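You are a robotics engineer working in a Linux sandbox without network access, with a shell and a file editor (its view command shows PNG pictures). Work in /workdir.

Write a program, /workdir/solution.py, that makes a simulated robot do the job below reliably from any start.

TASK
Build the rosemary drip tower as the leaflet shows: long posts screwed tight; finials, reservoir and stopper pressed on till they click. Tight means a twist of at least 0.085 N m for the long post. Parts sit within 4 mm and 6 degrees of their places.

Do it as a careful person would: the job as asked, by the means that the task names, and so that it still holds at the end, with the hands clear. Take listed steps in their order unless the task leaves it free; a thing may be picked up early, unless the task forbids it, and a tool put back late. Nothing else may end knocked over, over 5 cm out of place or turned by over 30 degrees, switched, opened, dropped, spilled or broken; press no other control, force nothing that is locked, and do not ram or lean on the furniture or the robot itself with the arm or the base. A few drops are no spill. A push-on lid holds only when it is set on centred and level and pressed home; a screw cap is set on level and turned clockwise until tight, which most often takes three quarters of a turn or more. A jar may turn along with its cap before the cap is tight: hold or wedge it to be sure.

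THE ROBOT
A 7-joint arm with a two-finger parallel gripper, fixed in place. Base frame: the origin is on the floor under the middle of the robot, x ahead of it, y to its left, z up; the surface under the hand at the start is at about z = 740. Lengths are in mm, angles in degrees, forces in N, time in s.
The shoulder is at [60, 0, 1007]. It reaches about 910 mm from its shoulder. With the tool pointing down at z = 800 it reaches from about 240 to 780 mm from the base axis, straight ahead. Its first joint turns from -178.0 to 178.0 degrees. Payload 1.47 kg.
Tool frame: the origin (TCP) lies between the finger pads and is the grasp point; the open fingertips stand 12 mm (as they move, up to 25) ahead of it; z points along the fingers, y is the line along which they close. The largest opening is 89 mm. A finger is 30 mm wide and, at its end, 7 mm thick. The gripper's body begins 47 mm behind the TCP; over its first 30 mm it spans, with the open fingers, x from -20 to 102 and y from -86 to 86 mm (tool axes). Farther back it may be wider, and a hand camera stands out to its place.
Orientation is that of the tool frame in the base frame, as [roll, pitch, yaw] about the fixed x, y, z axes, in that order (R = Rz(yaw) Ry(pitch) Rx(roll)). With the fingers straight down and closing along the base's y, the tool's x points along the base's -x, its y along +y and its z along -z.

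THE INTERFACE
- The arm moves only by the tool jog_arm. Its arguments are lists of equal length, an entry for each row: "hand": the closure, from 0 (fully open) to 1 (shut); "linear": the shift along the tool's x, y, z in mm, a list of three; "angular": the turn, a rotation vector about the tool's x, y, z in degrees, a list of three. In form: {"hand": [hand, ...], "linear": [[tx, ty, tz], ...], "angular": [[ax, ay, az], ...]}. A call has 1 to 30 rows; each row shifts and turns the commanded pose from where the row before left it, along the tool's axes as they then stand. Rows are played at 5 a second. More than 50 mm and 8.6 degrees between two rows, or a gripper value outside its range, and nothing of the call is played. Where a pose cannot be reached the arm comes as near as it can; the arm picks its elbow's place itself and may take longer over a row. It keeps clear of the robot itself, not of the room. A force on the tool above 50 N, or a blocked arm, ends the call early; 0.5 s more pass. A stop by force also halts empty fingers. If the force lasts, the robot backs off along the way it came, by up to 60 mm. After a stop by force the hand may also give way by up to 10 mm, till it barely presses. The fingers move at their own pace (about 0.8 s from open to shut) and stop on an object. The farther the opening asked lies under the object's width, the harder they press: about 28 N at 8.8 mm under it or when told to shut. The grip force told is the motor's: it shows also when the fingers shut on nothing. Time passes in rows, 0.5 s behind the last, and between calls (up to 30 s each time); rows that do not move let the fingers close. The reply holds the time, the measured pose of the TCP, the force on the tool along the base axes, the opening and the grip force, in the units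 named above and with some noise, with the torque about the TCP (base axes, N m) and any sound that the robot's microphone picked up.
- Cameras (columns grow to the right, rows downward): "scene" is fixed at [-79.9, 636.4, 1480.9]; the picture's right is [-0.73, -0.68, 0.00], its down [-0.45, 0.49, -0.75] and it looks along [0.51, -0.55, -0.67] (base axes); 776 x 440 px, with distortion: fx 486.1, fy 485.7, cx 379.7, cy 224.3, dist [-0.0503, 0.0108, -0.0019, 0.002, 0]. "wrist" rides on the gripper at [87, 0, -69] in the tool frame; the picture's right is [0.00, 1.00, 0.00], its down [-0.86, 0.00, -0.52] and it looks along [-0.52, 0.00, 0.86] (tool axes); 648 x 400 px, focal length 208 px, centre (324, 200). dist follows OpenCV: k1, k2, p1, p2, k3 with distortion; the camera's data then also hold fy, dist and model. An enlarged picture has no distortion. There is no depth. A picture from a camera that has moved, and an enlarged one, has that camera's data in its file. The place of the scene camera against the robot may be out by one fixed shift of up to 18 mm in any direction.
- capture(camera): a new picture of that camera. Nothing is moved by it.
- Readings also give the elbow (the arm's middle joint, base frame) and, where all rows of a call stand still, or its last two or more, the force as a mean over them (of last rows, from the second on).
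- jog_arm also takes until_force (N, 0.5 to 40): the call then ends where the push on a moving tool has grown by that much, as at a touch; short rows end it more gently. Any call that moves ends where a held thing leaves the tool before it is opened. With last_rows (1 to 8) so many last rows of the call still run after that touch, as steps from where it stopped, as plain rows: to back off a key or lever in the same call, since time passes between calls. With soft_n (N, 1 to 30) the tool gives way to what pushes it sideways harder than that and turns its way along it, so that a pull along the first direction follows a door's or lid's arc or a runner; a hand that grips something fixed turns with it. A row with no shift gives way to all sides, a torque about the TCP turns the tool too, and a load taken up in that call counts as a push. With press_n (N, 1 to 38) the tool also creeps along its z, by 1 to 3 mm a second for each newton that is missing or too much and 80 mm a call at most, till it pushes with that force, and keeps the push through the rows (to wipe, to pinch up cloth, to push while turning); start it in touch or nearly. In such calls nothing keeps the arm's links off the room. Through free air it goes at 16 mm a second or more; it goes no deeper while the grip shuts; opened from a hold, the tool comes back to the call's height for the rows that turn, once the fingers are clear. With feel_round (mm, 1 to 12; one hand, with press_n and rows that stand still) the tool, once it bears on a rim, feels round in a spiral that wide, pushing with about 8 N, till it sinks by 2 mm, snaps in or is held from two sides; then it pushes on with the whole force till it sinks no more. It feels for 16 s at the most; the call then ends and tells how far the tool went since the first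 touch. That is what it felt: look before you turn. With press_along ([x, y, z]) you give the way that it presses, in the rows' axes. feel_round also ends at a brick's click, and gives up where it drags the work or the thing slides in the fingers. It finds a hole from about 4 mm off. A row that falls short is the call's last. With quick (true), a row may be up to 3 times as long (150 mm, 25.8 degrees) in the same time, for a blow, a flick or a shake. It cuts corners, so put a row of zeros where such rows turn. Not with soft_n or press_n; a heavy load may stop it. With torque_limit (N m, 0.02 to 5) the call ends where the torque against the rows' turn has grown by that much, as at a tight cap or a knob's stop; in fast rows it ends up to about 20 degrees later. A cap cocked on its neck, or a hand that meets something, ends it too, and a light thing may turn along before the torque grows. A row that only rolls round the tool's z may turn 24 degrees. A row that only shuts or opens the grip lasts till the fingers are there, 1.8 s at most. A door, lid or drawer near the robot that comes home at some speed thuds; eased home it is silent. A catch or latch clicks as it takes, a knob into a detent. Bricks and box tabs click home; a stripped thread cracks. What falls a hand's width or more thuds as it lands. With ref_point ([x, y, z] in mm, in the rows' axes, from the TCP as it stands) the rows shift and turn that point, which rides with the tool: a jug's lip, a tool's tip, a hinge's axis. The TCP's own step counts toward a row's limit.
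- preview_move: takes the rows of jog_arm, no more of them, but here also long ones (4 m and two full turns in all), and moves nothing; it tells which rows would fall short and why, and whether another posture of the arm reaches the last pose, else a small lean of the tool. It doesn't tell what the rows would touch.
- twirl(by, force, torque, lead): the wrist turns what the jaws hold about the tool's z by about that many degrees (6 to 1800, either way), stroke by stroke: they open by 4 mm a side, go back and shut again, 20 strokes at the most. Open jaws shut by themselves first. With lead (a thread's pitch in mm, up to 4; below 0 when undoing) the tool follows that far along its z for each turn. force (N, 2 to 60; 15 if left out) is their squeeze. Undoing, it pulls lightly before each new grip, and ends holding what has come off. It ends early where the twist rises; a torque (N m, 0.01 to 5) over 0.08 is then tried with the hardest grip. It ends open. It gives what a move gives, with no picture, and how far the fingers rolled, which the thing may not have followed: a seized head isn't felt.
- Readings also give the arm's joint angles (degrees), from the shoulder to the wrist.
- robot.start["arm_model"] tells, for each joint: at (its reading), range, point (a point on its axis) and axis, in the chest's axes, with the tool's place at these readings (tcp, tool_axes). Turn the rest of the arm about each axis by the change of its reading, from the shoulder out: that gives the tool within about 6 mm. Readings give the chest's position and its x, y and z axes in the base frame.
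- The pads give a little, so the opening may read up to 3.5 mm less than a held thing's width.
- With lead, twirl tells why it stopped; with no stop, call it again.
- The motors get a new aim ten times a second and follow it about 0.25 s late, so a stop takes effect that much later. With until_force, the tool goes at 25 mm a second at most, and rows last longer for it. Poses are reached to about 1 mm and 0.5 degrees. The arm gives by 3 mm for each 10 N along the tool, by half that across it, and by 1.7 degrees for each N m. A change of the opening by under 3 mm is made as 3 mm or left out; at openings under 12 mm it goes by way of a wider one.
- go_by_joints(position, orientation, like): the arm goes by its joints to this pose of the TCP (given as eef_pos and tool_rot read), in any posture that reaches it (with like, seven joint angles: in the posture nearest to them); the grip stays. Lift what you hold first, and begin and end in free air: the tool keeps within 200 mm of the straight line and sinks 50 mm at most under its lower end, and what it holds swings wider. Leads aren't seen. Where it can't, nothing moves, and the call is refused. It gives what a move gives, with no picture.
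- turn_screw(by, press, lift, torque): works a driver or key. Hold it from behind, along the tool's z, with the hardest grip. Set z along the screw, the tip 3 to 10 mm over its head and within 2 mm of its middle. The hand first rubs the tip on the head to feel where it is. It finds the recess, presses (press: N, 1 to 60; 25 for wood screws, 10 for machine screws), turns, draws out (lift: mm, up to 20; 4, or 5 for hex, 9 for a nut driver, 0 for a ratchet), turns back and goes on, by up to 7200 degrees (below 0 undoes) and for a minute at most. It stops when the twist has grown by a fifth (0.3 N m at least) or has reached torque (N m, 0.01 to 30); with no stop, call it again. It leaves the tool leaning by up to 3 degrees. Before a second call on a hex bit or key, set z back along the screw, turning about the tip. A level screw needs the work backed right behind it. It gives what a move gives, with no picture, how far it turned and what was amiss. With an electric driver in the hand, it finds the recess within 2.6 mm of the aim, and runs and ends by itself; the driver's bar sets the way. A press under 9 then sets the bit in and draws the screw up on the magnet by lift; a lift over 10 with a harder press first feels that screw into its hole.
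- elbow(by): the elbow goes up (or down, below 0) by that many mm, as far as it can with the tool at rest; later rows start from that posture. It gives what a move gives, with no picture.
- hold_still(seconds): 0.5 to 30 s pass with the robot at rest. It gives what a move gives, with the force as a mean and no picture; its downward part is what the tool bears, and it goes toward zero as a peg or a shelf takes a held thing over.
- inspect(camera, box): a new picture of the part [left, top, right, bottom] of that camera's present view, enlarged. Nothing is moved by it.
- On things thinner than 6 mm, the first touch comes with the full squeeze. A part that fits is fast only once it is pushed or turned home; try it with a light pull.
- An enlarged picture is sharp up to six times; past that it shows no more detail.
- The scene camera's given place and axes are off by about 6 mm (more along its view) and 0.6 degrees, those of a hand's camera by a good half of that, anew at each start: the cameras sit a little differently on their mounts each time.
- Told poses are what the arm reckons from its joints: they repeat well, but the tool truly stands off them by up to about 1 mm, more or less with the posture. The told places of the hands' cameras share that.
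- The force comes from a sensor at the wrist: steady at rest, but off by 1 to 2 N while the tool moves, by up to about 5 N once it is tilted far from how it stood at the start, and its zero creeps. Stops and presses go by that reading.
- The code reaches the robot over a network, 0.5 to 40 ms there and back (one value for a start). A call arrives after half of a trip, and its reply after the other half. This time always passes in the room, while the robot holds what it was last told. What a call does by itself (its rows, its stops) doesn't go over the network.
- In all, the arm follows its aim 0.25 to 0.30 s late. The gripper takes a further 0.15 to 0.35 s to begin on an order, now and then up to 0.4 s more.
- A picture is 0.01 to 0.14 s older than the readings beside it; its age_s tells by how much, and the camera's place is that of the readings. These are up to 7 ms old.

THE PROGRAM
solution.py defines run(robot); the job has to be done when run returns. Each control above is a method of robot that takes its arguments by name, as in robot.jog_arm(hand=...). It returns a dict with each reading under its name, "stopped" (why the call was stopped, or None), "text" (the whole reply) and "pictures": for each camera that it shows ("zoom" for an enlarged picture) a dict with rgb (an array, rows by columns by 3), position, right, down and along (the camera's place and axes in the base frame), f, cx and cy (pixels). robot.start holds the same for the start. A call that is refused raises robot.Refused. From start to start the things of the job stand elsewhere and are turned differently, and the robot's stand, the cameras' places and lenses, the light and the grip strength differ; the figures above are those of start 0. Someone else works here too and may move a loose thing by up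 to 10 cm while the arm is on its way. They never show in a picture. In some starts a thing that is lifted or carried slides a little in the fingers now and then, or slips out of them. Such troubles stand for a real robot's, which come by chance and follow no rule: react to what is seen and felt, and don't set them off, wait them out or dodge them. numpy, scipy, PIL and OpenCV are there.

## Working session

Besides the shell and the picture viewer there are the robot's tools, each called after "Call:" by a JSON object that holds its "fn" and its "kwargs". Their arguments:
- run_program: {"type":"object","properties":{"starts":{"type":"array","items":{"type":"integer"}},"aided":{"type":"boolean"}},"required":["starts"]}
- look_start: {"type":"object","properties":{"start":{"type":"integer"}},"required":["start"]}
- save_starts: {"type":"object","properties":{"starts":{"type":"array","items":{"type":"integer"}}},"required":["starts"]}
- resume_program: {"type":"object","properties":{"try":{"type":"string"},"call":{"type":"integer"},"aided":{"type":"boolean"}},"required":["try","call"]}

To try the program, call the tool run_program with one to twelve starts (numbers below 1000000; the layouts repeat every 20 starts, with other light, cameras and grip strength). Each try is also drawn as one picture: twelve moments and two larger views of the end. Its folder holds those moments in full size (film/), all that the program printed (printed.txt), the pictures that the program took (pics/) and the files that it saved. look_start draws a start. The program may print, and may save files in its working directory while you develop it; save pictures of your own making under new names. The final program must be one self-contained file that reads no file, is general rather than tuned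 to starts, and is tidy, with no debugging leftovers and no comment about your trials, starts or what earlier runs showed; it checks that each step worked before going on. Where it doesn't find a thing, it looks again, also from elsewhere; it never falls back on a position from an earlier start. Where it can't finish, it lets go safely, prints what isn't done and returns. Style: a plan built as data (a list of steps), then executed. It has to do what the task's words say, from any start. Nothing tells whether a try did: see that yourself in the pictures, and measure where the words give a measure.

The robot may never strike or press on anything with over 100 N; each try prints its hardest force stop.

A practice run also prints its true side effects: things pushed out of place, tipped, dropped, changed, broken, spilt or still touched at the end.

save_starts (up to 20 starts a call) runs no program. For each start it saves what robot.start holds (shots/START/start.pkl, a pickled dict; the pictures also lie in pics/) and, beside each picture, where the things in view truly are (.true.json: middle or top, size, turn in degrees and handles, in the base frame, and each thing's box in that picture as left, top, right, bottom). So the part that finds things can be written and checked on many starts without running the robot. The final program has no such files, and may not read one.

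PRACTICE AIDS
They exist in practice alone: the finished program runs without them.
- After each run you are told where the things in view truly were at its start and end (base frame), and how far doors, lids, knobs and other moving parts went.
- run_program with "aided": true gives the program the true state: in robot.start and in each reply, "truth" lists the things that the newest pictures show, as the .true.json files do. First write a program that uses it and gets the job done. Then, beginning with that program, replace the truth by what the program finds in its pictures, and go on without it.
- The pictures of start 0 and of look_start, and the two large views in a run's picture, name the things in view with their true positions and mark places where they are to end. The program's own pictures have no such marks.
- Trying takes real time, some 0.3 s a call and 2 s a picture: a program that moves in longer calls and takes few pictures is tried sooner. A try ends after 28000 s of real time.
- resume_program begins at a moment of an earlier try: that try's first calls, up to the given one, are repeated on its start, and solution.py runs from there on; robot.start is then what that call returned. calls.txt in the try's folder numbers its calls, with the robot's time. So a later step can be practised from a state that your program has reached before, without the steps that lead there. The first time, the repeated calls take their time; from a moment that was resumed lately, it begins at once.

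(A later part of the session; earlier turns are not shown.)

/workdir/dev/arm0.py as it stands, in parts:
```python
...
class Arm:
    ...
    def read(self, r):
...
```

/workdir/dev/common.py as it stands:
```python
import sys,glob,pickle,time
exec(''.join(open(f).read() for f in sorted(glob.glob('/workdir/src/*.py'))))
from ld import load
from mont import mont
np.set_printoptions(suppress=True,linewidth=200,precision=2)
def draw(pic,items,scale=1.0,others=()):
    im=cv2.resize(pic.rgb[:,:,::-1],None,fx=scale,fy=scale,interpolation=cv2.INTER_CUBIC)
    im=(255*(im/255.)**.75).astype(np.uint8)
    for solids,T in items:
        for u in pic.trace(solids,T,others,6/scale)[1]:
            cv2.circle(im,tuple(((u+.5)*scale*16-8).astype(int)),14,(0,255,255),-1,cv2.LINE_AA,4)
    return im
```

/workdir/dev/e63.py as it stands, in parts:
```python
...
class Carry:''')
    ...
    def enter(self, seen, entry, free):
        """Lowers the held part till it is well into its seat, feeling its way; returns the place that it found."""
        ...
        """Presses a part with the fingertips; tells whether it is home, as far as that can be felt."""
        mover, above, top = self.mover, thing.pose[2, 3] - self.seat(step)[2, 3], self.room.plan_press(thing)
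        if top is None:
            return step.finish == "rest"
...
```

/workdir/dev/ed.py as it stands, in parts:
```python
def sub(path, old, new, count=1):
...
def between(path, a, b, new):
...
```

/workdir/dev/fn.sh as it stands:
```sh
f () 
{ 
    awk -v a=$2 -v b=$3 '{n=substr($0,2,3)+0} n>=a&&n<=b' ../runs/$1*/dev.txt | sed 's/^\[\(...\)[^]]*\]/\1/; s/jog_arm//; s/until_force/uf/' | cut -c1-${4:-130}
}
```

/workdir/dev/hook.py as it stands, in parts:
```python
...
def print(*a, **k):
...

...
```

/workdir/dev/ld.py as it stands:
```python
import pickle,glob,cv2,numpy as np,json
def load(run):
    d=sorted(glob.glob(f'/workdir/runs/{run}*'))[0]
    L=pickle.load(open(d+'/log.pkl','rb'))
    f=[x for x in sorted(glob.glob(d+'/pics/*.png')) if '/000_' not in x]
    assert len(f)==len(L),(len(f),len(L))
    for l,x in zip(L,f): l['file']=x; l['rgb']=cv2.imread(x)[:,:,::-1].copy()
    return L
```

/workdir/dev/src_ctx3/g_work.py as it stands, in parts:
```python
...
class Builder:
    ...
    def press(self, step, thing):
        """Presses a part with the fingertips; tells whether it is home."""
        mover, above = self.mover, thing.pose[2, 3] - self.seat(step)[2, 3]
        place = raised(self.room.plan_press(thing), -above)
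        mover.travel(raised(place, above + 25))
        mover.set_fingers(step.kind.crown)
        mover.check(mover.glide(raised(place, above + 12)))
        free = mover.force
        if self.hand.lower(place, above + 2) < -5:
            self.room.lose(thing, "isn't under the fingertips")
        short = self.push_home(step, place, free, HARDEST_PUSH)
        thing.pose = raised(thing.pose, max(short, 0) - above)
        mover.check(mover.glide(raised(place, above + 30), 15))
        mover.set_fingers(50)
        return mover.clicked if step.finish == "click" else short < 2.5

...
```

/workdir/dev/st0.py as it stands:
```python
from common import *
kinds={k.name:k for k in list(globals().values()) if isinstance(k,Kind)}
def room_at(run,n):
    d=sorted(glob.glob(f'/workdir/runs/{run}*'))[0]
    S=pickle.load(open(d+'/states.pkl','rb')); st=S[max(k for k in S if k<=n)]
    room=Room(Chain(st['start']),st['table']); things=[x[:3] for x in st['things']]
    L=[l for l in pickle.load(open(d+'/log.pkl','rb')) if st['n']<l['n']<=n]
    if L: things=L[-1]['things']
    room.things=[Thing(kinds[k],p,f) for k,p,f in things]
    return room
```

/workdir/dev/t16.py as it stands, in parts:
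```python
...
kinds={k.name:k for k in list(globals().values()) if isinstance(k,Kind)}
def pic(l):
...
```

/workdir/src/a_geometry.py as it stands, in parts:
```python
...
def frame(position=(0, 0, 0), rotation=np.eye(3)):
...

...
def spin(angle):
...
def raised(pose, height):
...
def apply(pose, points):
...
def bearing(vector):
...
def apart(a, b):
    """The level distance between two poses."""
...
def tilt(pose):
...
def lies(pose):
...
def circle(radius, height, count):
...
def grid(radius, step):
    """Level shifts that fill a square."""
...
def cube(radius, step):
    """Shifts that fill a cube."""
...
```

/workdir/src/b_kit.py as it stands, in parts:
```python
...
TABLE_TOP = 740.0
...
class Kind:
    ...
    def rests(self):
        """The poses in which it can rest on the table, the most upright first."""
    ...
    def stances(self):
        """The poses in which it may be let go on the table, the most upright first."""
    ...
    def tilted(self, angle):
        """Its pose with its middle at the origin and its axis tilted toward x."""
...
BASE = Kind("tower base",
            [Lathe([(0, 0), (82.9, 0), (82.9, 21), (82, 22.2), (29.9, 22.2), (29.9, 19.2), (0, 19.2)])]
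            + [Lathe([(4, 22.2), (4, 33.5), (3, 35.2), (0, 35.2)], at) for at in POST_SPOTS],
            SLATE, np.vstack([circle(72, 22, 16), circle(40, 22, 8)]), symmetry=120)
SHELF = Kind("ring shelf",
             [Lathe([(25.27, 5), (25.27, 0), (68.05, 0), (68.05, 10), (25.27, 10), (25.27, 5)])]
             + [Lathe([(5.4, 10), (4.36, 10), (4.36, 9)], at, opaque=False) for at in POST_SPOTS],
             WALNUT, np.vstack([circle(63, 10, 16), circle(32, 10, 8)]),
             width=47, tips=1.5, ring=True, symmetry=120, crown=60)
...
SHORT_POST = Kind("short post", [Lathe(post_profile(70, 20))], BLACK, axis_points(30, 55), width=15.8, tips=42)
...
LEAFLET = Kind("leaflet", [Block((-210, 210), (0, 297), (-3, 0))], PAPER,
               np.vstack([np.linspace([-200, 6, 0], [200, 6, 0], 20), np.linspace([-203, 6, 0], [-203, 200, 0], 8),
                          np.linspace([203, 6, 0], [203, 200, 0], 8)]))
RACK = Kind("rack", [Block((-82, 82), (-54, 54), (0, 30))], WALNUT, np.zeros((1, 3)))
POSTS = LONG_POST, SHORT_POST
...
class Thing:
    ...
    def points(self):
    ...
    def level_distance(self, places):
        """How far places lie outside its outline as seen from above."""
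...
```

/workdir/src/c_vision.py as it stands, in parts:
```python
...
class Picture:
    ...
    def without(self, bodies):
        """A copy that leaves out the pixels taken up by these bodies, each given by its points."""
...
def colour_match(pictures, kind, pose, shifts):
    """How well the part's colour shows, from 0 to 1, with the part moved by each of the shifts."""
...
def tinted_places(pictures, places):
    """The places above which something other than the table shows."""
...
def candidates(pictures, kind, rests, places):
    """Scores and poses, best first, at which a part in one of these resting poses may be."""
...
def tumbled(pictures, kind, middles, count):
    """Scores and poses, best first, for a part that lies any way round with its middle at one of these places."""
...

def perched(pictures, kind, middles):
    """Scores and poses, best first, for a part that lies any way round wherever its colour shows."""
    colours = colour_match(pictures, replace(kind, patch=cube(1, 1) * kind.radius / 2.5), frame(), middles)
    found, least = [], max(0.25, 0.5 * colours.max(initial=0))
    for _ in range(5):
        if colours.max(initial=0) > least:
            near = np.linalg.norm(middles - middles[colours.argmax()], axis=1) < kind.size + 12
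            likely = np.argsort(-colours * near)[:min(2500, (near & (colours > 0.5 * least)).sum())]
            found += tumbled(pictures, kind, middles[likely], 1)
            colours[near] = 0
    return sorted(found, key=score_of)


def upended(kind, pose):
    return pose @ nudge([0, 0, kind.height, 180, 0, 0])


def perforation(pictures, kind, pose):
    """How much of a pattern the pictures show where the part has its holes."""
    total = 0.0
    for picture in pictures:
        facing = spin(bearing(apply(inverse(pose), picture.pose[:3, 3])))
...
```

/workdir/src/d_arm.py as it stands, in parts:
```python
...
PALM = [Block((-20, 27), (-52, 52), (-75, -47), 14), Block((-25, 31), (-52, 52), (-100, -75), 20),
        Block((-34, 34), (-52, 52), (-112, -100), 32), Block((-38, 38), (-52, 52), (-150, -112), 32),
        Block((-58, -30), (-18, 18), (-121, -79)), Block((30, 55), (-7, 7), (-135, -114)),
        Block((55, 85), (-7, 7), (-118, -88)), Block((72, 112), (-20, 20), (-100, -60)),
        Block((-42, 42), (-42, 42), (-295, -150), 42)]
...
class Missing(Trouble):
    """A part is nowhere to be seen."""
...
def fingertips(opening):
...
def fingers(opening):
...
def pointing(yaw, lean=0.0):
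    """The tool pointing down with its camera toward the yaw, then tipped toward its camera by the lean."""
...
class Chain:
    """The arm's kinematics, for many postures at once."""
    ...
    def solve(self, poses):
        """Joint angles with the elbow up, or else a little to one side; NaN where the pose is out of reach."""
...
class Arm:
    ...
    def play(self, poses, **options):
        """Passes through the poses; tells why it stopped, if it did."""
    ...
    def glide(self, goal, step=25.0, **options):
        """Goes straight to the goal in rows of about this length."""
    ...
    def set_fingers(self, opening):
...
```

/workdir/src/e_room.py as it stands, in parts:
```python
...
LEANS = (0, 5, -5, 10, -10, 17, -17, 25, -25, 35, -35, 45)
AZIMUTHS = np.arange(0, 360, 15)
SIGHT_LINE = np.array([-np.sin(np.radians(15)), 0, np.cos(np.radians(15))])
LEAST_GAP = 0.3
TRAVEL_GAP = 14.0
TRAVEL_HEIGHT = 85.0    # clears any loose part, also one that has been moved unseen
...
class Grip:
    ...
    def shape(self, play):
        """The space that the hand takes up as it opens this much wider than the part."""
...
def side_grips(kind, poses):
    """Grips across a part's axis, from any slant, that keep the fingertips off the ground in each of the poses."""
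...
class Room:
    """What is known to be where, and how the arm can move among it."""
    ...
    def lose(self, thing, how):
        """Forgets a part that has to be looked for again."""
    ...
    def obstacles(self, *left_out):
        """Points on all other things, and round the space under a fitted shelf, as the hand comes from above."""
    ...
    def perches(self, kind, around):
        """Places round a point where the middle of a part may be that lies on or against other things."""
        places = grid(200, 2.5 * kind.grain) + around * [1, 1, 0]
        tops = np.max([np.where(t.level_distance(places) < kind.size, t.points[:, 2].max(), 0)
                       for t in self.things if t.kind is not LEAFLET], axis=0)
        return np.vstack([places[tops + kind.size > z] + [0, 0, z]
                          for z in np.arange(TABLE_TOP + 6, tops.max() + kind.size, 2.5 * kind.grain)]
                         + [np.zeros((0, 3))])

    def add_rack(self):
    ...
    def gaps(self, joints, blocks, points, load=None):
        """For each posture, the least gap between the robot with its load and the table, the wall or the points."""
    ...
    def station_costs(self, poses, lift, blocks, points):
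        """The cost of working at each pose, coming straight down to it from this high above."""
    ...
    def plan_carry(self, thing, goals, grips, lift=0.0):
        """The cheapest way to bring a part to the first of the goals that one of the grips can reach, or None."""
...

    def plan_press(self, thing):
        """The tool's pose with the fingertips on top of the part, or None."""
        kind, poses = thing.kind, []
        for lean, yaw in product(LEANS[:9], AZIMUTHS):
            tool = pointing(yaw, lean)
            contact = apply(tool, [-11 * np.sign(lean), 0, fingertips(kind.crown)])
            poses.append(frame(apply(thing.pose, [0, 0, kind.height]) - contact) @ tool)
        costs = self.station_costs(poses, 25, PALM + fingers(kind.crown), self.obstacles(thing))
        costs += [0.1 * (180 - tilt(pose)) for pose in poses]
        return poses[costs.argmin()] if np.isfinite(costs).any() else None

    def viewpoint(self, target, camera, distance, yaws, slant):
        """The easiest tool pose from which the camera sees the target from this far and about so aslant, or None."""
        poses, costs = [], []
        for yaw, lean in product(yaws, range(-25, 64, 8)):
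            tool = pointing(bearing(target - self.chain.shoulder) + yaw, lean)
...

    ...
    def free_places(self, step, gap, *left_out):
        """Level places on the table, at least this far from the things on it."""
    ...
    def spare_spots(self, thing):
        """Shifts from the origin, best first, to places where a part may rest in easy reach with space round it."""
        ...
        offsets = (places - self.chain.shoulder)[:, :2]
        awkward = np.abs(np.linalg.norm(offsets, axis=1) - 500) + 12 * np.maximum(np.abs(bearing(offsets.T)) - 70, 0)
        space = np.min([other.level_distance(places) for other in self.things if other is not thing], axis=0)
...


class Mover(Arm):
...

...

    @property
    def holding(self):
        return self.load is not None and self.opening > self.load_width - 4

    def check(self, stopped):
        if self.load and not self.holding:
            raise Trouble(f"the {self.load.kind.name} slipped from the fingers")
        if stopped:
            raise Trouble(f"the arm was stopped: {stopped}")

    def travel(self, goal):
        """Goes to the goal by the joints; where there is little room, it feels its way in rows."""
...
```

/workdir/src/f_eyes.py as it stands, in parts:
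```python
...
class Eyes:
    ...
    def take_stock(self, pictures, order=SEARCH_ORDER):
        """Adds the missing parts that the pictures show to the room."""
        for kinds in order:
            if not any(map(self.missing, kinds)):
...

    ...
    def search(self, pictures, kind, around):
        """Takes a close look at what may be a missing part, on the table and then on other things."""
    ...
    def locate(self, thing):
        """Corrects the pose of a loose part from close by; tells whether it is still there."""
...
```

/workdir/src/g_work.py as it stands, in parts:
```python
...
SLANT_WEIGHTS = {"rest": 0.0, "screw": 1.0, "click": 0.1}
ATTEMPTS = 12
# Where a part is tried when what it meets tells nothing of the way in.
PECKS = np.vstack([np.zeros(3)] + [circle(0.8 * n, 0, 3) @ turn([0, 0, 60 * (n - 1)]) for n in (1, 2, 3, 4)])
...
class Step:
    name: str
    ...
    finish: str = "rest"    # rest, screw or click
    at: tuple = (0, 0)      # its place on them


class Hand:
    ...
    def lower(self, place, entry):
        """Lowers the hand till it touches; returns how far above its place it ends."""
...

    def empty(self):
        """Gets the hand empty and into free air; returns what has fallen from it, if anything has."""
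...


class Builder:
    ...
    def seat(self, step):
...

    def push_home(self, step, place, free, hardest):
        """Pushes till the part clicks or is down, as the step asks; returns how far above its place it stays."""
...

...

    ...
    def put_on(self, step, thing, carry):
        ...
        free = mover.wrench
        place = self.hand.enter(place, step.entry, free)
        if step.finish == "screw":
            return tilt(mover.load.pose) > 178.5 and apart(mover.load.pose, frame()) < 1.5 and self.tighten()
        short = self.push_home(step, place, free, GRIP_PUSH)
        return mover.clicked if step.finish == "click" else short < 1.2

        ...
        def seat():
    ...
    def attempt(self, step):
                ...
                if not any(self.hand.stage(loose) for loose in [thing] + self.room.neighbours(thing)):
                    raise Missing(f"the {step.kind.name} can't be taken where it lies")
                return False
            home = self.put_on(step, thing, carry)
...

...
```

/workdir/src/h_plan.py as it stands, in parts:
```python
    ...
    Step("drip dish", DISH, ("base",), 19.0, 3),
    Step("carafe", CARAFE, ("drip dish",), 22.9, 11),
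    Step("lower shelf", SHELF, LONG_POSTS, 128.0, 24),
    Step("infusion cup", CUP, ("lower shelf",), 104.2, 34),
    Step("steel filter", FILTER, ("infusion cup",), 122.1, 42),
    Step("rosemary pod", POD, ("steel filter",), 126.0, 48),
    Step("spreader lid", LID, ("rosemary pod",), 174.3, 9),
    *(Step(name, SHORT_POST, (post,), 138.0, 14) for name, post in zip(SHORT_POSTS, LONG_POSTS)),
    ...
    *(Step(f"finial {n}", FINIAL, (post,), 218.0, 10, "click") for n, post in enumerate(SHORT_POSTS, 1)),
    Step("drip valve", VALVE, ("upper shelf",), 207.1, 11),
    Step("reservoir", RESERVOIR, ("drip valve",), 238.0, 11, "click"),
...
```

```bash
cd /workdir/dev && cat > t33.py <<'E'
from st0 import *
for run,n in (('028_start16',448),('028_start47',387)):
    room=room_at(run,n)
    print(run,'table',room.table[:3,3],bearing(room.table[:,0]))
    for t in room.things:
        if not t.fitted or t.kind is BASE: print('  ',t.kind.name,t.pose[:3,3].round(0),'r %.0f'%apart(t.pose,frame(room.chain.shoulder)),'tilt %.0f dir %.0f'%(tilt(t.pose),bearing(t.pose[:,2])))
E
python3 t33.py; python3 - <<'E'
import cv2,numpy as np,glob
ims=[]
for r in ('028_start16','028_start47'):
    f=sorted(glob.glob(f'/workdir/runs/{r}/film/*'))
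    print(f[-3:])
    ims.append(cv2.imread(f[-1]))
h=min(i.shape[0] for i in ims)
cv2.imwrite('/tmp/a.png',cv2.resize(np.hstack([i[:h] for i in ims]),None,fx=.7,fy=.7,interpolation=cv2.INTER_AREA))
E
```

```text
028_start16 table [557.5 477.5 740. ] -45.00000000000002
   leaflet [687. 497. 744.] r 800 tilt 60 dir -135
   tower base [471. 497. 740.] r 645 tilt 0 dir 0
   rack [315. 666. 740.] r 713 tilt 0 dir 0
   drip valve [658.  71. 740.] r 602 tilt 0 dir 0
   stopper [772.  25. 740.] r 713 tilt 0 dir 0
   finial [944. 543. 740.] r 1037 tilt 0 dir 0
   reservoir [414. 266. 768.] r 443 tilt 90 dir 105
028_start47 table [536.25 461.25 740.  ] -45.00000000000002
   leaflet [620. 483. 744.] r 739 tilt 60 dir -140
   tower base [496. 388. 740.] r 584 tilt 0 dir 0
   ring shelf [839. 121. 740.] r 789 tilt 0 dir 0
   rack [300. 628. 740.] r 672 tilt 0 dir 0
   drip valve [360. 217. 740.] r 370 tilt 0 dir 0
   stopper [716.   1. 740.] r 655 tilt 0 dir 0
   finial [287. 306. 740.] r 381 tilt 0 dir 0
   finial [164. 382. 740.] r 395 tilt 0 dir 0
   finial [ 28. 566. 740.] r 567 tilt 0 dir 0
   reservoir [640. -14. 768.] r 580 tilt 90 dir 166
['/workdir/runs/028_start16/film/09_706s.png', '/workdir/runs/028_start16/film/10_825s.png', '/workdir/runs/028_start16/film/11_1023s.png']
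['/workdir/runs/028_start47/film/09_617s.png', '/workdir/runs/028_start47/film/10_768s.png', '/workdir/runs/028_start47/film/11_886s.png']
```

View /tmp/a.png

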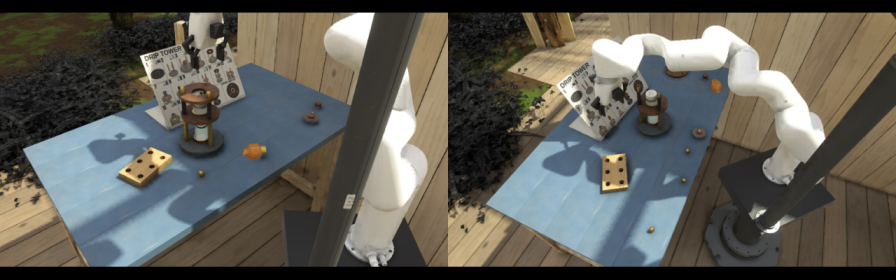

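```bash
cd /workdir/dev && cat off.py; for r in 028; do python3 off.py $r; done 2>&1 | cut -c1-220
```

```text
# off.py RUNS : true offsets from the base axis (last time each was seen)
import pickle,glob,sys,numpy as np
for d in sorted(sum([glob.glob(f'/workdir/runs/{r}*') for r in sys.argv[1:]],[])):
    out={}
    for l in pickle.load(open(d+'/log.pkl','rb')):
        T=l.get('truth') or []; b=[t for t in T if 'base' in t['name']]
        for t in T if b else []:
            o=np.array(t['centre'][:2])-b[0]['centre'][:2]
            if np.hypot(*o)<10 and 'base' not in t['name']: out[t['name'].split()[-1][:4]+('U' if 'shelf' in t['name'] and t['centre'][2]>900 else '')]=(o,t.get('tilt'))
    print(d.split('/')[-1][4:],' '.join(f"{k}{np.hypot(*o):.1f}"+(f"/{t}" if t else '') for k,(o,t) in out.items()))
start16 dish1.4 cara2.8 shelU0.0 shel1.0 cup2.2 filt2.2 pod3.2 lid4.5
start30 dish1.4 cara2.2 shelU2.0 shel1.0 cup2.0 filt2.0/1 pod3.2/1 lid4.0/1 valv2.0
start32 dish1.4 cara2.2 shelU1.0 shel1.4 cup1.0 filt2.2 pod2.0 lid3.0 valv1.0
start34 dish1.0 cara2.0 shelU1.4 shel1.4 cup1.4 filt2.2 pod2.2 lid2.8 valv2.2
start35 dish1.0 cara2.0 shelU1.0 shel1.0 cup1.4 filt1.4 pod2.2 lid2.2 valv1.4
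start37 dish1.4 cara1.4 shelU1.0 shel1.0 cup1.0 filt2.0 pod2.0 lid2.2 valv2.0
start40 dish0.0 cara1.4 shelU1.0 shel0.0 cup1.0 filt1.0 pod2.2 lid2.8 valv1.4
start43 dish1.4 cara2.0 shelU1.0 shel1.0 cup2.2 filt2.2 pod3.2 lid4.1 valv2.2
start47 dish1.0 cara1.0 shelU1.0 shel1.4 cup1.4 filt1.4 pod2.8 lid2.8
start49 dish1.4 cara2.2 shelU1.0 shel1.0 cup2.0 filt2.0 pod2.0 lid3.0 valv2.0
start51 dish1.0 cara1.0 shelU1.0 shel1.0 cup1.0 filt2.0 pod3.0 lid4.0
start53 dish1.0 cara2.2 shelU0.0 shel0.0 cup1.0 filt1.0 pod1.0 lid0.0 valv0.0
```

```bash
cd /workdir/dev && cat > off2.py <<'E'
# off2.py RUNS : true offsets from the base axis as (radial, tangential) from the robot, and the program's belief
import pickle,glob,sys,numpy as np
for d in sorted(sum([glob.glob(f'/workdir/runs/{r}*') for r in sys.argv[1:]],[])):
    out={}; L=pickle.load(open(d+'/log.pkl','rb'))
    for l in L:
        T=l.get('truth') or []; b=[t for t in T if 'base' in t['name']]
        for t in T if b else []:
            c=np.array(b[0]['centre'][:2],float); o=np.array(t['centre'][:2])-c; u=c-[60,0]; u/=np.linalg.norm(u); R=np.array([u,[-u[1],u[0]]])
            if np.hypot(*o)<10 and 'base' not in t['name'] and t['centre'][2]<940: out[t['name'].split()[-1][:4]]=R@o
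    th=L[-1]['things']; base=[p for k,p,f in th if k=='tower base'][0]
    bel={k.split()[-1][:4]:R@(p-base)[:2,3] for k,p,f in th if f and np.hypot(*(p-base)[:2,3])<10 and p[2,3]<930}
    print(d.split('/')[-1][9:],' '.join(f"{k}({o[0]:.0f},{o[1]:.0f}|{bel[k][0]:.1f},{bel[k][1]:.1f})" for k,o in out.items() if k in bel))
E
python3 off2.py 028 027; source fn.sh; grep -n "STATE" ../runs/028_start43/dev.txt | cut -c1-80 | sed -n 5,12p
```

```text
1 dish(1,-0|0.5,0.3) cara(2,1|1.2,0.8) shel(1,-1|0.4,-0.1) cup(2,-1|0.7,-0.8) filt(3,-1|0.8,-1.2) pod(2,-2|1.0,-1.4) lid(3,-2|2.0,-2.1)
11 dish(0,1|0.5,0.7) cara(2,1|1.8,0.9) shel(0,1|0.1,0.4) cup(2,1|0.8,0.7) filt(1,2|1.4,0.8) pod(1,2|1.2,1.1) lid(0,3|1.2,1.9)
12 dish(0,0|-0.0,1.1) cara(-0,2|-0.1,2.1) shel(-1,-0|-0.7,0.4) cup(-1,0|-1.4,-0.0) filt(-1,0|-1.5,0.5) pod(-1,0|-1.6,0.6) lid(-1,0|-1.5,0.3)
16 
18 dish(-0,-1|-0.2,-1.5) cara(1,-2|0.6,-2.2) shel(1,-1|0.6,-0.9) cup(2,-1|1.2,-1.3) filt(3,-1|1.4,-1.5) pod(3,-1|1.8,-1.7) lid(4,-2|3.3,-1.8)
22 dish(-1,-1|-0.5,-0.2) cara(0,0|0.2,0.6) shel(0,0|-0.8,0.4) cup(-1,0|-1.1,0.5) filt(-1,0|-1.7,0.7) pod(-2,1|-1.9,0.9) lid(-3,0|-2.8,1.0)
23 dish(2,1|1.0,0.5) cara(2,2|1.6,1.2) shel(0,1|0.0,0.6) cup(0,1|-0.2,1.0) filt(-0,2|-0.7,1.3) pod(-1,1|-0.9,1.6) lid(1,1|-0.7,2.3)
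24 dish(-1,1|-0.5,0.5) cara(-0,2|0.0,1.5) shel(-0,1|-0.4,0.7) cup(-0,2|0.2,1.2) filt(-0,2|-0.2,1.7) pod(-0,3|-0.4,2.0) lid(-1,4|-0.4,3.3)
25 dish(1,-0|0.3,-1.1) cara(2,-1|1.5,-1.3) shel(0,1|0.3,0.5) cup(0,1|0.6,0.6) filt(2,2|0.4,0.7) pod(1,3|0.7,1.2) lid(-0,2|0.1,2.2)
26 dish(0,0|-0.3,0.2) cara(0,0|-1.3,-0.1) shel(1,-0|-0.4,-0.2) cup(1,-1|-1.2,-0.8) filt(1,-2|-1.0,-1.0) pod(1,-2|-1.2,-1.3) lid(-0,-3|-1.6,-2.3)
27 dish(-0,1|0.7,0.9) cara(1,1|1.5,1.8) shel(-0,1|-0.2,0.6) cup(-0,1|0.2,1.3) filt(1,2|0.4,2.2) pod(1,4|0.4,2.7) lid(1,4|0.2,3.4)
28 dish(1,1|0.3,1.0) cara(0,2|-0.3,2.2) shel(1,1|-1.1,0.2) cup(1,0|-0.6,0.3) filt(2,1|-0.9,0.4) pod(2,1|-0.6,0.5) lid(3,2|0.4,1.2)
16 dish(-0,-1|0.1,-0.6) cara(-0,-3|-0.0,-2.4) shel(-1,-1|-0.6,-0.5) cup(-1,-2|-0.9,-1.3) filt(-1,-2|-1.5,-1.9) pod(-2,-3|-1.7,-2.2) lid(-2,-4|-2.7,-3.5)
30 dish(1,0|0.3,-0.6) cara(2,1|1.2,0.4) shel(1,1|0.7,0.0) cup(1,1|1.2,0.6) filt(1,1|0.9,0.8) pod(1,3|1.1,1.5) lid(3,3|1.7,2.3)
32 dish(1,-0|-0.1,-0.2) cara(2,-1|0.7,-1.6) shel(1,-0|0.7,-0.5) cup(0,-1|0.9,-1.1) filt(2,-1|0.8,-1.2) pod(1,-2|1.0,-1.8) lid(1,-3|1.5,-2.3)
34 dish(1,-1|0.5,-1.0) cara(1,-2|0.7,-1.7) shel(1,-0|0.2,-0.0) cup(1,-0|1.0,0.2) filt(2,0|1.5,0.3) pod(2,-1|1.7,-0.2) lid(3,-1|2.4,-0.7)
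35 dish(1,1|0.5,0.9) cara(1,1|1.5,1.0) shel(-1,-1|0.2,-0.5) cup(-0,-1|0.9,-0.7) filt(-0,-1|0.5,-0.9) pod(1,-2|0.8,-1.3) lid(1,-2|1.1,-2.1)
37 dish(1,-0|0.9,-0.6) cara(1,-0|1.0,-0.6) shel(1,-1|0.2,-0.4) cup(1,-1|-0.2,-1.2) filt(1,-2|-0.0,-1.0) pod(1,-2|0.2,-1.4) lid(0,-2|1.1,-2.2)
40 dish(0,0|0.2,0.3) cara(1,1|1.1,0.9) shel(0,0|-0.2,0.5) cup(0,1|-0.3,1.0) filt(0,1|-0.7,1.5) pod(-1,2|-0.7,1.8) lid(-2,2|-1.3,2.2)
43 dish(1,-0|0.8,0.4) cara(2,1|1.6,1.4) shel(1,-1|0.7,-0.4) cup(2,-1|1.0,-0.7) filt(2,-1|1.5,-1.0) pod(3,-2|2.0,-1.5) lid(3,-2|2.6,-2.1)
47 dish(1,-1|0.4,-0.0) cara(1,-1|0.4,0.1) shel(1,0|0.3,0.3) cup(1,0|0.5,0.1) filt(1,0|0.6,0.4) pod(3,0|1.2,0.6) lid(3,0|2.0,0.7)
49 dish(-1,0|-0.9,0.6) cara(-2,1|-1.8,0.9) shel(-0,1|0.2,0.2) cup(-1,2|0.0,1.0) filt(-1,2|-0.1,1.4) pod(-1,2|-0.2,1.4) lid(-1,3|-0.9,2.0)
51 dish(-1,-1|0.8,0.1) cara(-1,-1|-0.4,-0.6) shel(1,-1|-0.6,-0.7) cup(-1,-1|0.1,-0.6) filt(-2,-1|-1.4,-1.4) pod(-2,-2|-1.7,-1.7) lid(-3,-2|-3.1,-2.2)
53 dish(-1,1|0.5,0.5) cara(1,2|0.5,2.2) shel(0,0|-0.3,0.9) cup(-1,1|0.5,1.4) filt(1,1|-0.0,1.1) pod(1,1|-0.1,1.1) lid(0,0|-0.5,0.8)
196:[146  485.2    46] === STATE drip dish
223:[165  516.8    48] === STATE carafe
251:[184  547.2    51] === STATE lower shelf
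283:[207  581.8    52] === STATE infusion cup
333:[248  626.1    54] === STATE steel filter
360:[266  652.7    55] === STATE rosemary pod
396:[288  680.2    57] === STATE spreader lid
473:[350  786.8    70] === STATE short post 1
```

```bash
cd /workdir/dev && cat > t34.py <<'E'
# offline: the survey's candidates of one kind
from t16 import *
import ld
def first(run,k):
    d=sorted(glob.glob(f'/workdir/runs/{run}*'))[0]
    L=pickle.load(open(d+'/log.pkl','rb'))[:k]
    for l,x in zip(L,[x for x in sorted(glob.glob(d+'/pics/*.png')) if '/000_' not in x]): l['rgb']=cv2.imread(x)[:,:,::-1].copy()
    S=pickle.load(open(d+'/states.pkl','rb')); return L,S[min(S)]
if __name__=='__main__':
  for run in sys.argv[2:]:
    L,st=first(run,10); kind=kinds[sys.argv[1]]
    for l in L: l['mount']=st['mount']
    P=[pic(l) for l in L if l['position'][2]>1100]
    room=Room(Chain(st['start']),st['table']); room.things=[Thing(kinds[k],p,f) for k,p,f,_ in st['things'] if kinds[k] in (LEAFLET,RACK,BASE,SHELF,*POSTS)]
    places=tinted_places(P,room.free_places(6.0,4.0))
    T=[x['centre'] for l in L for x in l['truth'] or [] if sys.argv[1].split()[-1] in x['name']]
    print(run,len(P),[('%.2f'%s,*p[:2,3].round().astype(int).tolist()) for s,p in candidates(P,kind,rests(kind),places)[:8]],{tuple(t) for t in T})
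    print([(k,*p[:2,3].round().astype(int).tolist()) for k,p,f,_ in st['things']])
E
python3 t34.py finial 028_start16
```

```text
028_start16 10 [('0.64', 367, 241), ('0.64', 944, 542), ('0.63', 306, 326), ('0.59', 296, 476), ('0.43', 286, 719), ('0.43', 286, 718), ('0.39', 398, 283), ('0.38', 398, 283)] {(304.0, 326.0, 751.0)}
[('leaflet', 687, 497), ('tower base', 471, 497), ('ring shelf', 659, 286), ('ring shelf', 905, 170), ('long post', 278, 714), ('long post', 376, 665), ('short post', 352, 616), ('long post', 327, 690), ('short post', 253, 667), ('short post', 302, 643), ('rack', 315, 666), ('spreader lid', 498, 179), ('drip dish', 155, 615), ('steel filter', 46, 640), ('drip valve', 658, 71), ('stopper', 772, 25), ('infusion cup', 170, 492), ('carafe', 262, 535), ('rosemary pod', 575, 130), ('finial', 367, 240), ('finial', 944, 543), ('finial', 306, 325), ('reservoir', 414, 266)]
```

```bash
cd /workdir/dev && cat > slips.py <<'E'
# slips.py RUNS: where parts fell and where they were found
import glob,sys,re,pickle,numpy as np
for d in sorted(sum([glob.glob(f'/workdir/runs/{r}*') for r in sys.argv[1:]],[])):
    L=open(d+'/dev.txt').read().split('\n')
    base=[l for l in L if 'thing tower base' in l]
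    if not base: continue
    b=np.array(re.search(r'base \[(.*?)\]',base[0]).group(1).split(),float)
    for i,l in enumerate(L):
        if 'TROUBLE' in l and 'slipped' in l:
            p=[re.search(r'\[(-?[\d.]+), (-?[\d.]+), (-?[\d.]+)\]',x) for x in L[i-4:i]]; p=np.array([x for x in p if x][-1].groups(),float)
            e=[x for x in L[i:i+400] if 'EXAMINE True' in x][:1]
            m=e and re.search(r'->\s+\[(.*?)\] (tilt \d+)',e[0])
            q=np.array(m.group(1).split(),float) if m else None
            print(d.split('/')[-1],l[1:4],l.split(': the ')[1].split(' slipped')[0].ljust(13),'h%4.0f tower%4.0f'%(p[2]-740,np.hypot(*(p-b)[:2])), '-> moved%4.0f tower%4.0f h%3.0f %s'%(np.hypot(*(q-p)[:2]),np.hypot(*(q-b)[:2]),q[2]-740,m.group(2)) if m else '')
E
python3 slips.py 026 027 028
```

```text
026_start12  53 long post     h 186 tower 167 -> moved  81 tower 205 h  1 tilt 163
026_start15 340 finial        h 239 tower 146 -> moved   4 tower 143 h 11 tilt 0
026_start15 513 reservoir     h 233 tower 253 -> moved  61 tower 197 h 28 tilt 90
026_start16 110 long post     h 298 tower  55 -> moved  77 tower  44 h209 tilt 16
026_start7 130 drip dish     h 202 tower 158 -> moved  78 tower 107 h 20 tilt 154
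027_start1 420 finial        h  73 tower 149 -> moved   8 tower 156 h 11 tilt 0
027_start1 580 drip valve    h 302 tower 134 -> moved  71 tower 204 h 21 tilt 0
027_start16 152 drip dish     h  61 tower   1 -> moved   1 tower   0 h 28 tilt 0
027_start23 459 reservoir     h 108 tower 471 -> moved  19 tower 458 h 28 tilt 90
027_start23 498 reservoir     h 124 tower 249 -> moved  15 tower 260 h 38 tilt 0
027_start26 326 ring shelf    h 233 tower 389 -> moved  44 tower 433 h  5 tilt 0
028_start16 152 drip dish     h  81 tower   0 -> moved   2 tower   2 h 27 tilt 0
028_start30 141 carafe        h 119 tower 258 -> moved  53 tower 209 h 25 tilt 90
028_start32 428 finial        h  74 tower 237 -> moved  59 tower 210 h  9 tilt 90
028_start32 549 drip valve    h 304 tower  43 -> moved 227 tower 268 h 21 tilt 0
028_start37 413 finial        h  73 tower 134 -> moved   1 tower 134 h 11 tilt 0
028_start40 293 ring shelf    h  59 tower 464 -> moved  40 tower 433 h  5 tilt 0
028_start43  70 long post     h 172 tower 279 -> moved 338 tower 207 h 45 tilt 0
028_start43 295 short post    h 131 tower 202 -> moved 289 tower 207 h 45 tilt 0
028_start47 121 drip dish     h 162 tower 387 -> moved  15 tower 400 h  8 tilt 0
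028_start47 370 short post    h 299 tower  33 -> moved 167 tower 198 h  8 tilt 90
028_start51  70 long post     h 188 tower 287 -> moved   1 tower 288 h 71 tilt 0
028_start51 434 finial        h  73 tower 147 -> moved  58 tower 188 h  9 tilt 90
028_start51 462 finial        h  73 tower 182 -> moved  27 tower 155 h  9 tilt 90
028_start51 595 finial        h 292 tower  47 
028_start53 209 steel filter  h 229 tower 154 -> moved 175 tower 267 h 23 tilt 84
028_start53 529 reservoir     h 125 tower 425 -> moved  62 tower 389 h 28 tilt 90
028_start53 558 reservoir     h 138 tower 387 -> moved  20 tower 386 h 28 tilt 90
```

```bash
cd /workdir/dev && cat ed.py && cat > e1.py <<'E'
from ed import *
# bounded search on other things
sub(R,'''        places = grid(200, 2.5 * kind.grain) + around * [1, 1, 0]
        tops = np.max([np.where(t.level_distance(places) < kind.size, t.points[:, 2].max(), 0)
                       for t in self.things if t.kind is not LEAFLET], axis=0)
        return np.vstack([places[tops + kind.size > z] + [0, 0, z]
                          for z in np.arange(TABLE_TOP + 6, tops.max() + kind.size, 2.5 * kind.grain)]
                         + [np.zeros((0, 3))])
''','''        step = max(2.5 * kind.grain, 4.0)
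        places = grid(200, step) + around * [1, 1, 0]
        tops = np.max([np.where(t.level_distance(places) < kind.size, t.points[:, 2].max(), 0)
                       for t in self.things if t.kind is not LEAFLET], axis=0)
        return np.vstack([places[tops + kind.size > z] + [0, 0, z]
                          for z in np.arange(TABLE_TOP + 6, tops.max() + kind.size, step)] + [np.zeros((0, 3))])
''')
between(C,'def perched(','def upended(','''def perched(pictures, kind, middles):
    """Scores and poses, best first, for a part that lies any way round wherever its colour shows."""
    blob = replace(kind, patch=cube(1, 1) * kind.radius / 2.5)

    def colours_at(places):
        return np.concatenate([colour_match(pictures, blob, frame(), some)
                               for some in np.array_split(places, len(places) // 5000 + 1)])

    colours = colours_at(middles)
    found, least = [], max(0.25, 0.5 * colours.max(initial=0))
    for _ in range(5):
        if colours.max(initial=0) > least:
            best = middles[colours.argmax()]
            close = best + cube(kind.size + 12, 2.5 * kind.grain)
            tints = colours_at(close)
            found += tumbled(pictures, kind, close[np.argsort(-tints)[:min(2500, (tints > 0.5 * least).sum())]], 1)
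            colours[np.linalg.norm(middles - best, axis=1) < kind.size + 12] = 0
    return sorted(found, key=score_of)


''')
# the leaflet's drawings are no parts
sub(F,'''        """Adds the missing parts that the pictures show to the room."""
''','''        """Adds the missing parts that the pictures show to the room; the drawings on the leaflet don't count."""
        pictures = [p.without(t.points for t in self.room.things if t.kind is LEAFLET) for p in pictures]
''')
# centring
sub(G,'''    at: tuple = (0, 0)      # its place on them
''','''    at: tuple = (0, 0)      # its place on them
    play: float = 0.0       # how far it can be shifted toward the tower's axis once it is in
''')
sub(G,'''        place = self.hand.enter(place, step.entry, free)
''','''        place = self.hand.enter(place, step.entry, free)
        if step.play:
            place = self.centre(step, place)
''')
sub(G,'''    def push_home(self''','''    def centre(self, step, place):
        """Shifts the held part, and with it those that it nests in, toward the tower's axis; returns its new place."""
        way = (self.built["base"].pose - self.seat(step))[:3, 3] * [1, 1, 0]
        shift = frame(way * step.play / max(np.linalg.norm(way), step.play))
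        self.mover.check(self.mover.glide(shift @ raised(self.mover.aim, self.mover.pose[2, 3] - self.mover.aim[2, 3])))
        return shift @ place

    def push_home(self''')
E
echo; sed -n 1,5p /dev/null; source fn.sh; f 028_start43 207 290 150 | grep -v "fit " | head -120
```

```text
def sub(path, old, new, count=1):
    s=open(path).read()
    assert s.count(old)>=1, (path, old)
    if count==1: assert s.count(old)==1, (path, old, s.count(old))
    open(path,'w').write(s.replace(old,new))
def between(path, a, b, new):
    s=open(path).read(); i=s.index(a); j=s.index(b,i) if b else len(s)
    open(path,'w').write(s[:i]+new+s[j:])
A,B,C,D,R,F,G,H=['/workdir/src/'+n for n in 'a_geometry.py b_kit.py c_vision.py d_arm.py e_room.py f_eyes.py g_work.py h_plan.py'.split()]

207 === STATE infusion cup
207 plan steel filter ('cost 0.0 lean 0', array([ 0.  ,  0.  , 66.86]), 'tilt 0->0')
208    1  [301.6, 300.5, 981.0] F [-0.7, 0.4, -0.4] w 63.6   
209   go_by_joints 0  [76.0, 635.0, 871.4] F [-0.7, 0.3, -0.4] w 63.6   [87 38  2 80 -2 63 -1]
210   go_by_joints 0  [77.0, 635.5, 841.7] F [-0.8, 0.5, -0.4] w 63.6   [87 39  2 82 -2 59  0]
212    1  [77.0, 634.7, 825.9] F [-0.7, 0.3, -0.5] w 63.6   
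213    4 {'uf': 8} [76.7, 634.0, 806.5] F [-0.7, 0.3, -0.2] w 63.6   
214    1  [77.2, 633.9, 806.7] F [-0.6, 0.3, -0.5] w 48.8   
215    3  [77.1, 634.4, 840.2] F [-0.4, 0.2, -1.0] w 48.8   
216   go_by_joints 0  [77.2, 634.1, 891.0] F [-0.2, 0.4, -1.1] w 48.8   [86 36  3 79 -2 65  0]
217   go_by_joints 0  [302.6, 299.6, 992.8] F [-0.5, 0.5, -1.0] w 48.8   [ 52 -17  -1 130  -1  67  -5]
220    1  [302.5, 300.8, 989.9] F [-0.7, 0.2, -0.9] w 48.8   
221    4 {'uf': 6.0} [302.6, 300.7, 975.0] F [-0.6, 0.0, -0.9] w 48.8   
222    30 {'uf': 6.0} [302.7, 301.6, 961.0] F [-0.7, 0.0, -0.3] w 48.8 stopped in row 12: the force on the tool changed by as much as was asked; t  
222 short 32.5
223    3  [302.8, 301.5, 960.9] F [-1.8, -0.9, 4.9] w 48.8   
224    2  [302.8, 301.3, 959.8] F [-1.7, 0.3, 6.3] w 48.8   
225    2  [303.0, 301.9, 958.4] F [-0.2, 0.6, 5.4] w 48.8   
226    2  [302.8, 301.5, 956.5] F [-0.5, -0.1, 6.4] w 48.8   
227    2  [302.7, 301.8, 955.0] F [-0.5, -0.1, 6.8] w 48.8   
228    2  [303.2, 301.5, 953.3] F [-0.3, -1.0, 6.6] w 48.8   
229    2  [302.9, 302.0, 952.6] F [-0.7, -0.4, 6.9] w 48.8   
230    2  [302.6, 301.7, 950.8] F [-0.4, 0.7, 6.5] w 48.8   
231    2  [302.3, 301.4, 949.4] F [-0.1, 1.0, 6.5] w 48.8   
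232    2  [302.9, 301.7, 947.4] F [-1.1, 0.6, 6.0] w 48.8   
233    2  [302.3, 301.5, 945.2] F [0.4, -0.1, 6.3] w 48.8   
234    2  [303.1, 301.6, 944.0] F [-1.8, 0.6, 6.8] w 48.8   
235    2  [302.7, 301.5, 942.4] F [-0.4, 0.2, 6.9] w 48.8   
236    2  [302.5, 301.4, 940.3] F [-2.1, 0.3, 6.1] w 48.8   
237    2  [302.6, 301.5, 939.7] F [-0.8, -0.4, 6.9] w 48.8   
238    2  [302.8, 301.6, 938.1] F [-0.7, -0.5, 6.8] w 48.8   
239    2  [302.4, 301.8, 936.2] F [-0.6, -0.1, 6.7] w 48.8   
240    2  [302.8, 301.3, 934.5] F [-2.8, -0.8, 7.1] w 48.8   
241    2  [302.8, 301.3, 933.6] F [-0.8, -0.2, 6.7] w 48.8   
242    2  [302.6, 301.5, 931.7] F [-0.9, -0.5, 6.8] w 48.8   
243    2  [302.2, 301.4, 930.7] F [-1.0, -0.7, 6.8] w 48.8   
244    2  [302.6, 301.7, 929.2] F [-3.7, -2.8, 9.1] w 48.8   
245    2  [302.6, 301.6, 929.2] F [-1.0, 0.3, -0.2] w 48.8   
246    1  [302.6, 301.6, 929.2] F [-0.7, 0.2, -0.6] w 56.8   
247    5  [303.0, 300.8, 993.7] F [-0.8, 0.2, -0.6] w 56.8   
248 === STATE steel filter
248 plan rosemary pod ('cost 0.0 lean 0', array([ 0.  ,  0.  , 75.09]), 'tilt 0->0')
249    1  [302.9, 300.8, 993.4] F [-0.7, 0.3, -0.4] w 46.8   
250   go_by_joints 0  [458.3, 350.3, 848.7] F [-0.7, 0.3, -0.5] w 46.8   [ 41  20   0 112   0  48  -3]
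252    1  [459.9, 349.1, 834.0] F [-0.5, 0.3, -0.6] w 46.8   
253    4 {'uf': 8} [460.0, 349.4, 815.7] F [-0.6, 0.4, -0.6] w 46.8   
254    1  [460.0, 349.4, 815.9] F [-0.6, 0.3, -0.5] w 32.4   
255    3  [459.9, 349.5, 848.8] F [-0.7, 0.2, -0.7] w 32.4   
256   go_by_joints 0  [460.2, 349.7, 981.0] F [-0.5, 0.2, -0.6] w 32.4   [ 40  11   2 101   0  68  -3]
257   go_by_joints 0  [302.4, 301.0, 1012.0] F [-0.2, 0.6, -0.9] w 32.4   [ 50 -17   1 127   0  70  -6]
260    1  [304.1, 302.2, 1008.8] F [-0.6, 0.4, -0.6] w 32.4   
261    4 {'uf': 6.0} [304.1, 302.0, 993.4] F [-0.8, 0.4, -0.7] w 32.4   
262    30 {'uf': 6.0} [304.2, 302.0, 942.0] F [-0.6, 0.7, -0.1] w 32.4 stopped in row 30: the force on the tool changed by as much as was asked; t  
262 short 0.8
263    1  [304.1, 301.9, 942.0] F [-0.6, 0.5, -0.3] w 32.4   
264    1  [304.1, 301.8, 941.9] F [-0.6, 0.4, -0.5] w 41.2   
265    5  [303.7, 301.4, 1011.9] F [-0.8, 0.4, -0.6] w 41.2   
266 === STATE rosemary pod
266 plan spreader lid ('cost 0.0 lean 0', array([ 0.  ,  0.  , 27.14]), 'tilt 0->0')
267    1  [303.8, 301.4, 1011.7] F [-0.6, 0.3, -0.5] w 61.2   
268   go_by_joints 0  [573.1, 98.5, 846.1] F [-0.7, 0.4, -0.1] w 61.2   [ 11  18   0 114   0  47  -4]
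269    5 {'uf': 10.0} [572.8, 98.7, 806.3] F [-0.4, 0.2, -0.5] w 61.2   
271    1  [572.4, 97.7, 791.1] F [-0.6, 0.4, -0.5] w 61.2   
272    5 {'uf': 8} [572.4, 97.5, 767.3] F [-0.7, 0.4, -0.5] w 61.2   
273    1  [572.4, 97.5, 767.4] F [-0.5, 0.5, -0.5] w 46.4   
274    3  [572.6, 97.3, 806.7] F [-0.8, 0.4, -1.1] w 46.4   
275   go_by_joints 0  [573.0, 97.5, 853.1] F [-0.3, 0.2, -0.6] w 46.4   [ 10  18   0 114   0  48  -4]
276   go_by_joints 0  [303.6, 301.6, 980.6] F [-0.5, 0.3, -0.9] w 46.8   [ 49 -16   2 131   1  65  -6]
277 LOAD [ 0.1 -0.   3.5  0.1  1.2 -0. ]
279   go_by_joints 0  [304.3, 302.3, 984.6] F [-0.6, 0.4, -0.9] w 46.8   [ 49 -15   2 130   0  67  -6]
280 LOAD [-0.1 -0.   3.7  0.1  1.  -0. ]
282    1  [304.3, 302.1, 981.5] F [-0.7, 0.4, -0.9] w 46.8   
283    5 {'uf': 6.0} [305.2, 302.2, 958.3] F [-0.6, 0.3, -1.1] w 46.8   
284    20 {'uf': 6.0} [304.6, 301.8, 945.5] F [-0.8, 0.1, -0.4] w 46.8 stopped in row 20: the force on the tool changed by as much as was asked; t  
284 short 0.0
285    1  [304.7, 301.9, 945.5] F [-0.5, 0.2, -0.6] w 46.8   
286    1  [304.7, 301.9, 945.5] F [-0.6, 0.3, -0.8] w 55.2   
287    3  [304.4, 301.9, 984.2] F [-0.6, 0.2, -1.0] w 55.2   
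288 === STATE spreader lid
288 plan short post ('cost 0.1 lean 0', array([ 0.  ,  0.  , 67.09]), 'tilt 0->0')
289    1  [304.5, 301.9, 984.5] F [-0.7, 0.2, -0.9] w 29.2   
290   go_by_joints 0  [265.3, 500.1, 887.9] F [-0.7, 0.5, -0.9] w 29.2   [ 68  18  -1 107   0  55  -8]
```

```bash
cd /workdir/dev && cat state.py build.sh; cat >> e1.py <<'E'
between(G,'    def centre(self','    def push_home(self','''    def centre(self, step, place):
        """Shifts the held part, and with it those that it nests in, toward the tower's axis; returns its new place."""
        way = (self.built["base"].pose - self.seat(step))[:3, 3] * [1, 1, 0]
        shift = frame(way * step.play / max(np.linalg.norm(way), step.play))
        self.mover.check(self.mover.glide(shift @ raised(self.mover.aim, 2), 1))
        self.hand.lower(shift @ place, step.entry)
        return shift @ place

''')
sub(H,'''22.9, 11)''','''22.9, 11, play=1.2)''')
sub(H,'''104.2, 34)''','''104.2, 34, play=0.7)''')
sub(H,'''122.1, 42)''','''122.1, 42, play=1.4)''')
sub(H,'''126.0, 48)''','''126.0, 48, play=2.2)''')
sub(H,'''174.3, 9)''','''174.3, 9, play=3.0)''')
sub(H,'''207.1, 11)''','''207.1, 11, play=0.7)''')
# dragging
between(R,'    def plan_press(self','    def viewpoint(self','''    def plan_touch(self, thing, opening):
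        """The tool's pose with the fingertips, this far apart, on top of the part, or None."""
        poses = []
        for lean, yaw in product(LEANS[:9], AZIMUTHS):
            tool = pointing(yaw, lean)
            poses.append(frame(thing.top - apply(tool, [-11 * np.sign(lean), 0, fingertips(opening)])) @ tool)
        costs = self.station_costs(poses, 25, PALM + fingers(opening), self.obstacles(thing))
        costs += [0.1 * (180 - tilt(pose)) for pose in poses]
        return poses[costs.argmin()] if np.isfinite(costs).any() else None

    def way_out(self, thing):
        """The level direction in which a part gains the most space and comes into easy reach."""
        def merit(way):
            points = thing.points[::5] + 20 * way
            space = min(other.level_distance(points).min() for other in self.things if other is not thing)
            return min(space, 60) - 0.3 * abs(np.linalg.norm((points.mean(0) - self.chain.shoulder)[:2]) - EASY_REACH)

        return max(circle(1, 0, 24), key=merit)

''')
sub(R,'''np.linalg.norm(offsets, axis=1) - 500)''','''np.linalg.norm(offsets, axis=1) - EASY_REACH)''')
sub(R,'''LEAST_GAP = 0.3
''','''EASY_REACH = 500.0
LEAST_GAP = 0.3
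''')
sub(B,'''    @property
    def shape(self):''','''    @property
    def top(self):
        """The middle of its highest stretch."""
        if not lies(self.pose):
            return self.middle + [0, 0, self.kind.height / 2]
        points = self.points
        return np.average(points, axis=0, weights=np.exp(2 * (points[:, 2] - points[:, 2].max())))

    @property
    def shape(self):''')
sub(G,'''        mover, above, top = self.mover, thing.pose[2, 3] - self.seat(step)[2, 3], self.room.plan_press(thing)
''','''        mover, above = self.mover, thing.pose[2, 3] - self.seat(step)[2, 3]
        top = self.room.plan_touch(thing, step.kind.crown)
''')
sub(G,'''    def empty(self):''','''    def drag(self, thing):
        """Rolls or slides a part that the fingers can't get round toward open space, under the shut fingertips."""
        mover, stroke = self.mover, DRAG_STROKE * self.room.way_out(thing)
        mover.set_fingers(0)
        for _ in range(4):
            tool, top = self.room.plan_touch(thing, 0), thing.top
            if tool is None:
                self.room.lose(thing, "can't be reached where it lies")
            mover.travel(raised(tool, 25))
            if not self.eyes.locate(thing):
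                self.room.lose(thing, "isn't where it was")
            self.lower(frame(thing.top - top - stroke / 5) @ tool, 2)
            way = [frame(share * stroke) @ raised(mover.aim, -1.2) for share in np.linspace(0, 1, 6)]
            mover.check(mover.play(way + [raised(way[-1], height) for height in (0, 3, 12, 25)]))
            thing.pose, thing.strayed = frame(0.75 * stroke) @ thing.pose, True

    def empty(self):''')
sub(G,'''                    raise Missing(f"the {step.kind.name} can't be taken where it lies")
''','''                    self.hand.drag(thing)
''')
sub(G,'''ATTEMPTS = 12
''','''DRAG_STROKE = 14.0  # twice as far as a part rolls before it leaves the fingertips
ATTEMPTS = 12
''')
E
python3 e1.py && python3 t34.py finial 028_start16 | head -1; cat > t35.py <<'E'
from st0 import *
room=room_at('028_start47',387)
t=Thing(SHORT_POST,frame([526,583,748])@spin(-49)@SHORT_POST.tilted(90)); room.things.append(t)
way=room.way_out(t); print('way',way,t.top)
for k in range(6):
    p=room.plan_touch(t,0); 
    print(k,p is not None and (p[:3,3],180-tilt(p),bearing(p[:,0]),room.gaps(room.chain.solve([p]),PALM+fingers(0),room.obstacles(t))), end=' ')
    spots=room.spare_spots(t)[:4]
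    for st in SHORT_POST.stances[:2]:
        c=room.plan_carry(t,[s@st for s in spots],side_grips(SHORT_POST,[t.pose,st])); print(c and round(c.cost,1),end=' ')
    print(); t.pose=frame(7*way)@t.pose
E
python3 t35.py
```

```text
# state.py RUN CALL -> dev/st.py
import sys,glob,pickle,zlib,base64
S=pickle.load(open(glob.glob(f'/workdir/runs/{sys.argv[1]}*')[0]+'/states.pkl','rb'))
open('/workdir/dev/st.py','w').write('STATE = %r\n'%base64.b64encode(zlib.compress(pickle.dumps(S[int(sys.argv[2])]))).decode())
#!/bin/bash
# build.sh [extra dev files...]
cd /workdir; cat src/*.py "$@" > solution.py; python3 -m py_compile solution.py && wc -l solution.py
028_start16 10 [('0.64', 367, 241), ('0.64', 944, 542), ('0.63', 306, 326), ('0.59', 296, 476), ('0.43', 286, 719), ('0.43', 286, 718), ('0.39', 398, 283), ('0.38', 398, 283)] {(304.0, 326.0, 751.0)}
way [-0.71 -0.71  0.  ] [519.44 590.54 755.64]
0 (array([519.12, 590.54, 782.37]), np.float64(24.99999999999997), np.float64(3.2719452809542005e-15), array([0.92])) None None 
1 (array([517.89, 585.59, 782.15]), np.float64(17.0), np.float64(2.1452233154383865e-15), array([5.49])) None None 
2 (array([515.26, 583.94, 781.54]), np.float64(9.999999999999886), np.float64(-149.99999999999997), array([6.81])) None 2.7 
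3 (array([510.31, 578.99, 781.54]), np.float64(9.999999999999886), np.float64(-149.99999999999997), array([9.44])) None 2.7 
4 (array([506.25, 570.74, 781.54]), np.float64(9.999999999999972), np.float64(1.2372351651196655e-15), array([7.86])) None 2.7 
5 (array([494.69, 574.63, 780.87]), np.float64(4.999999999999915), np.float64(89.99999999999999), array([3.8])) None 2.7 
```

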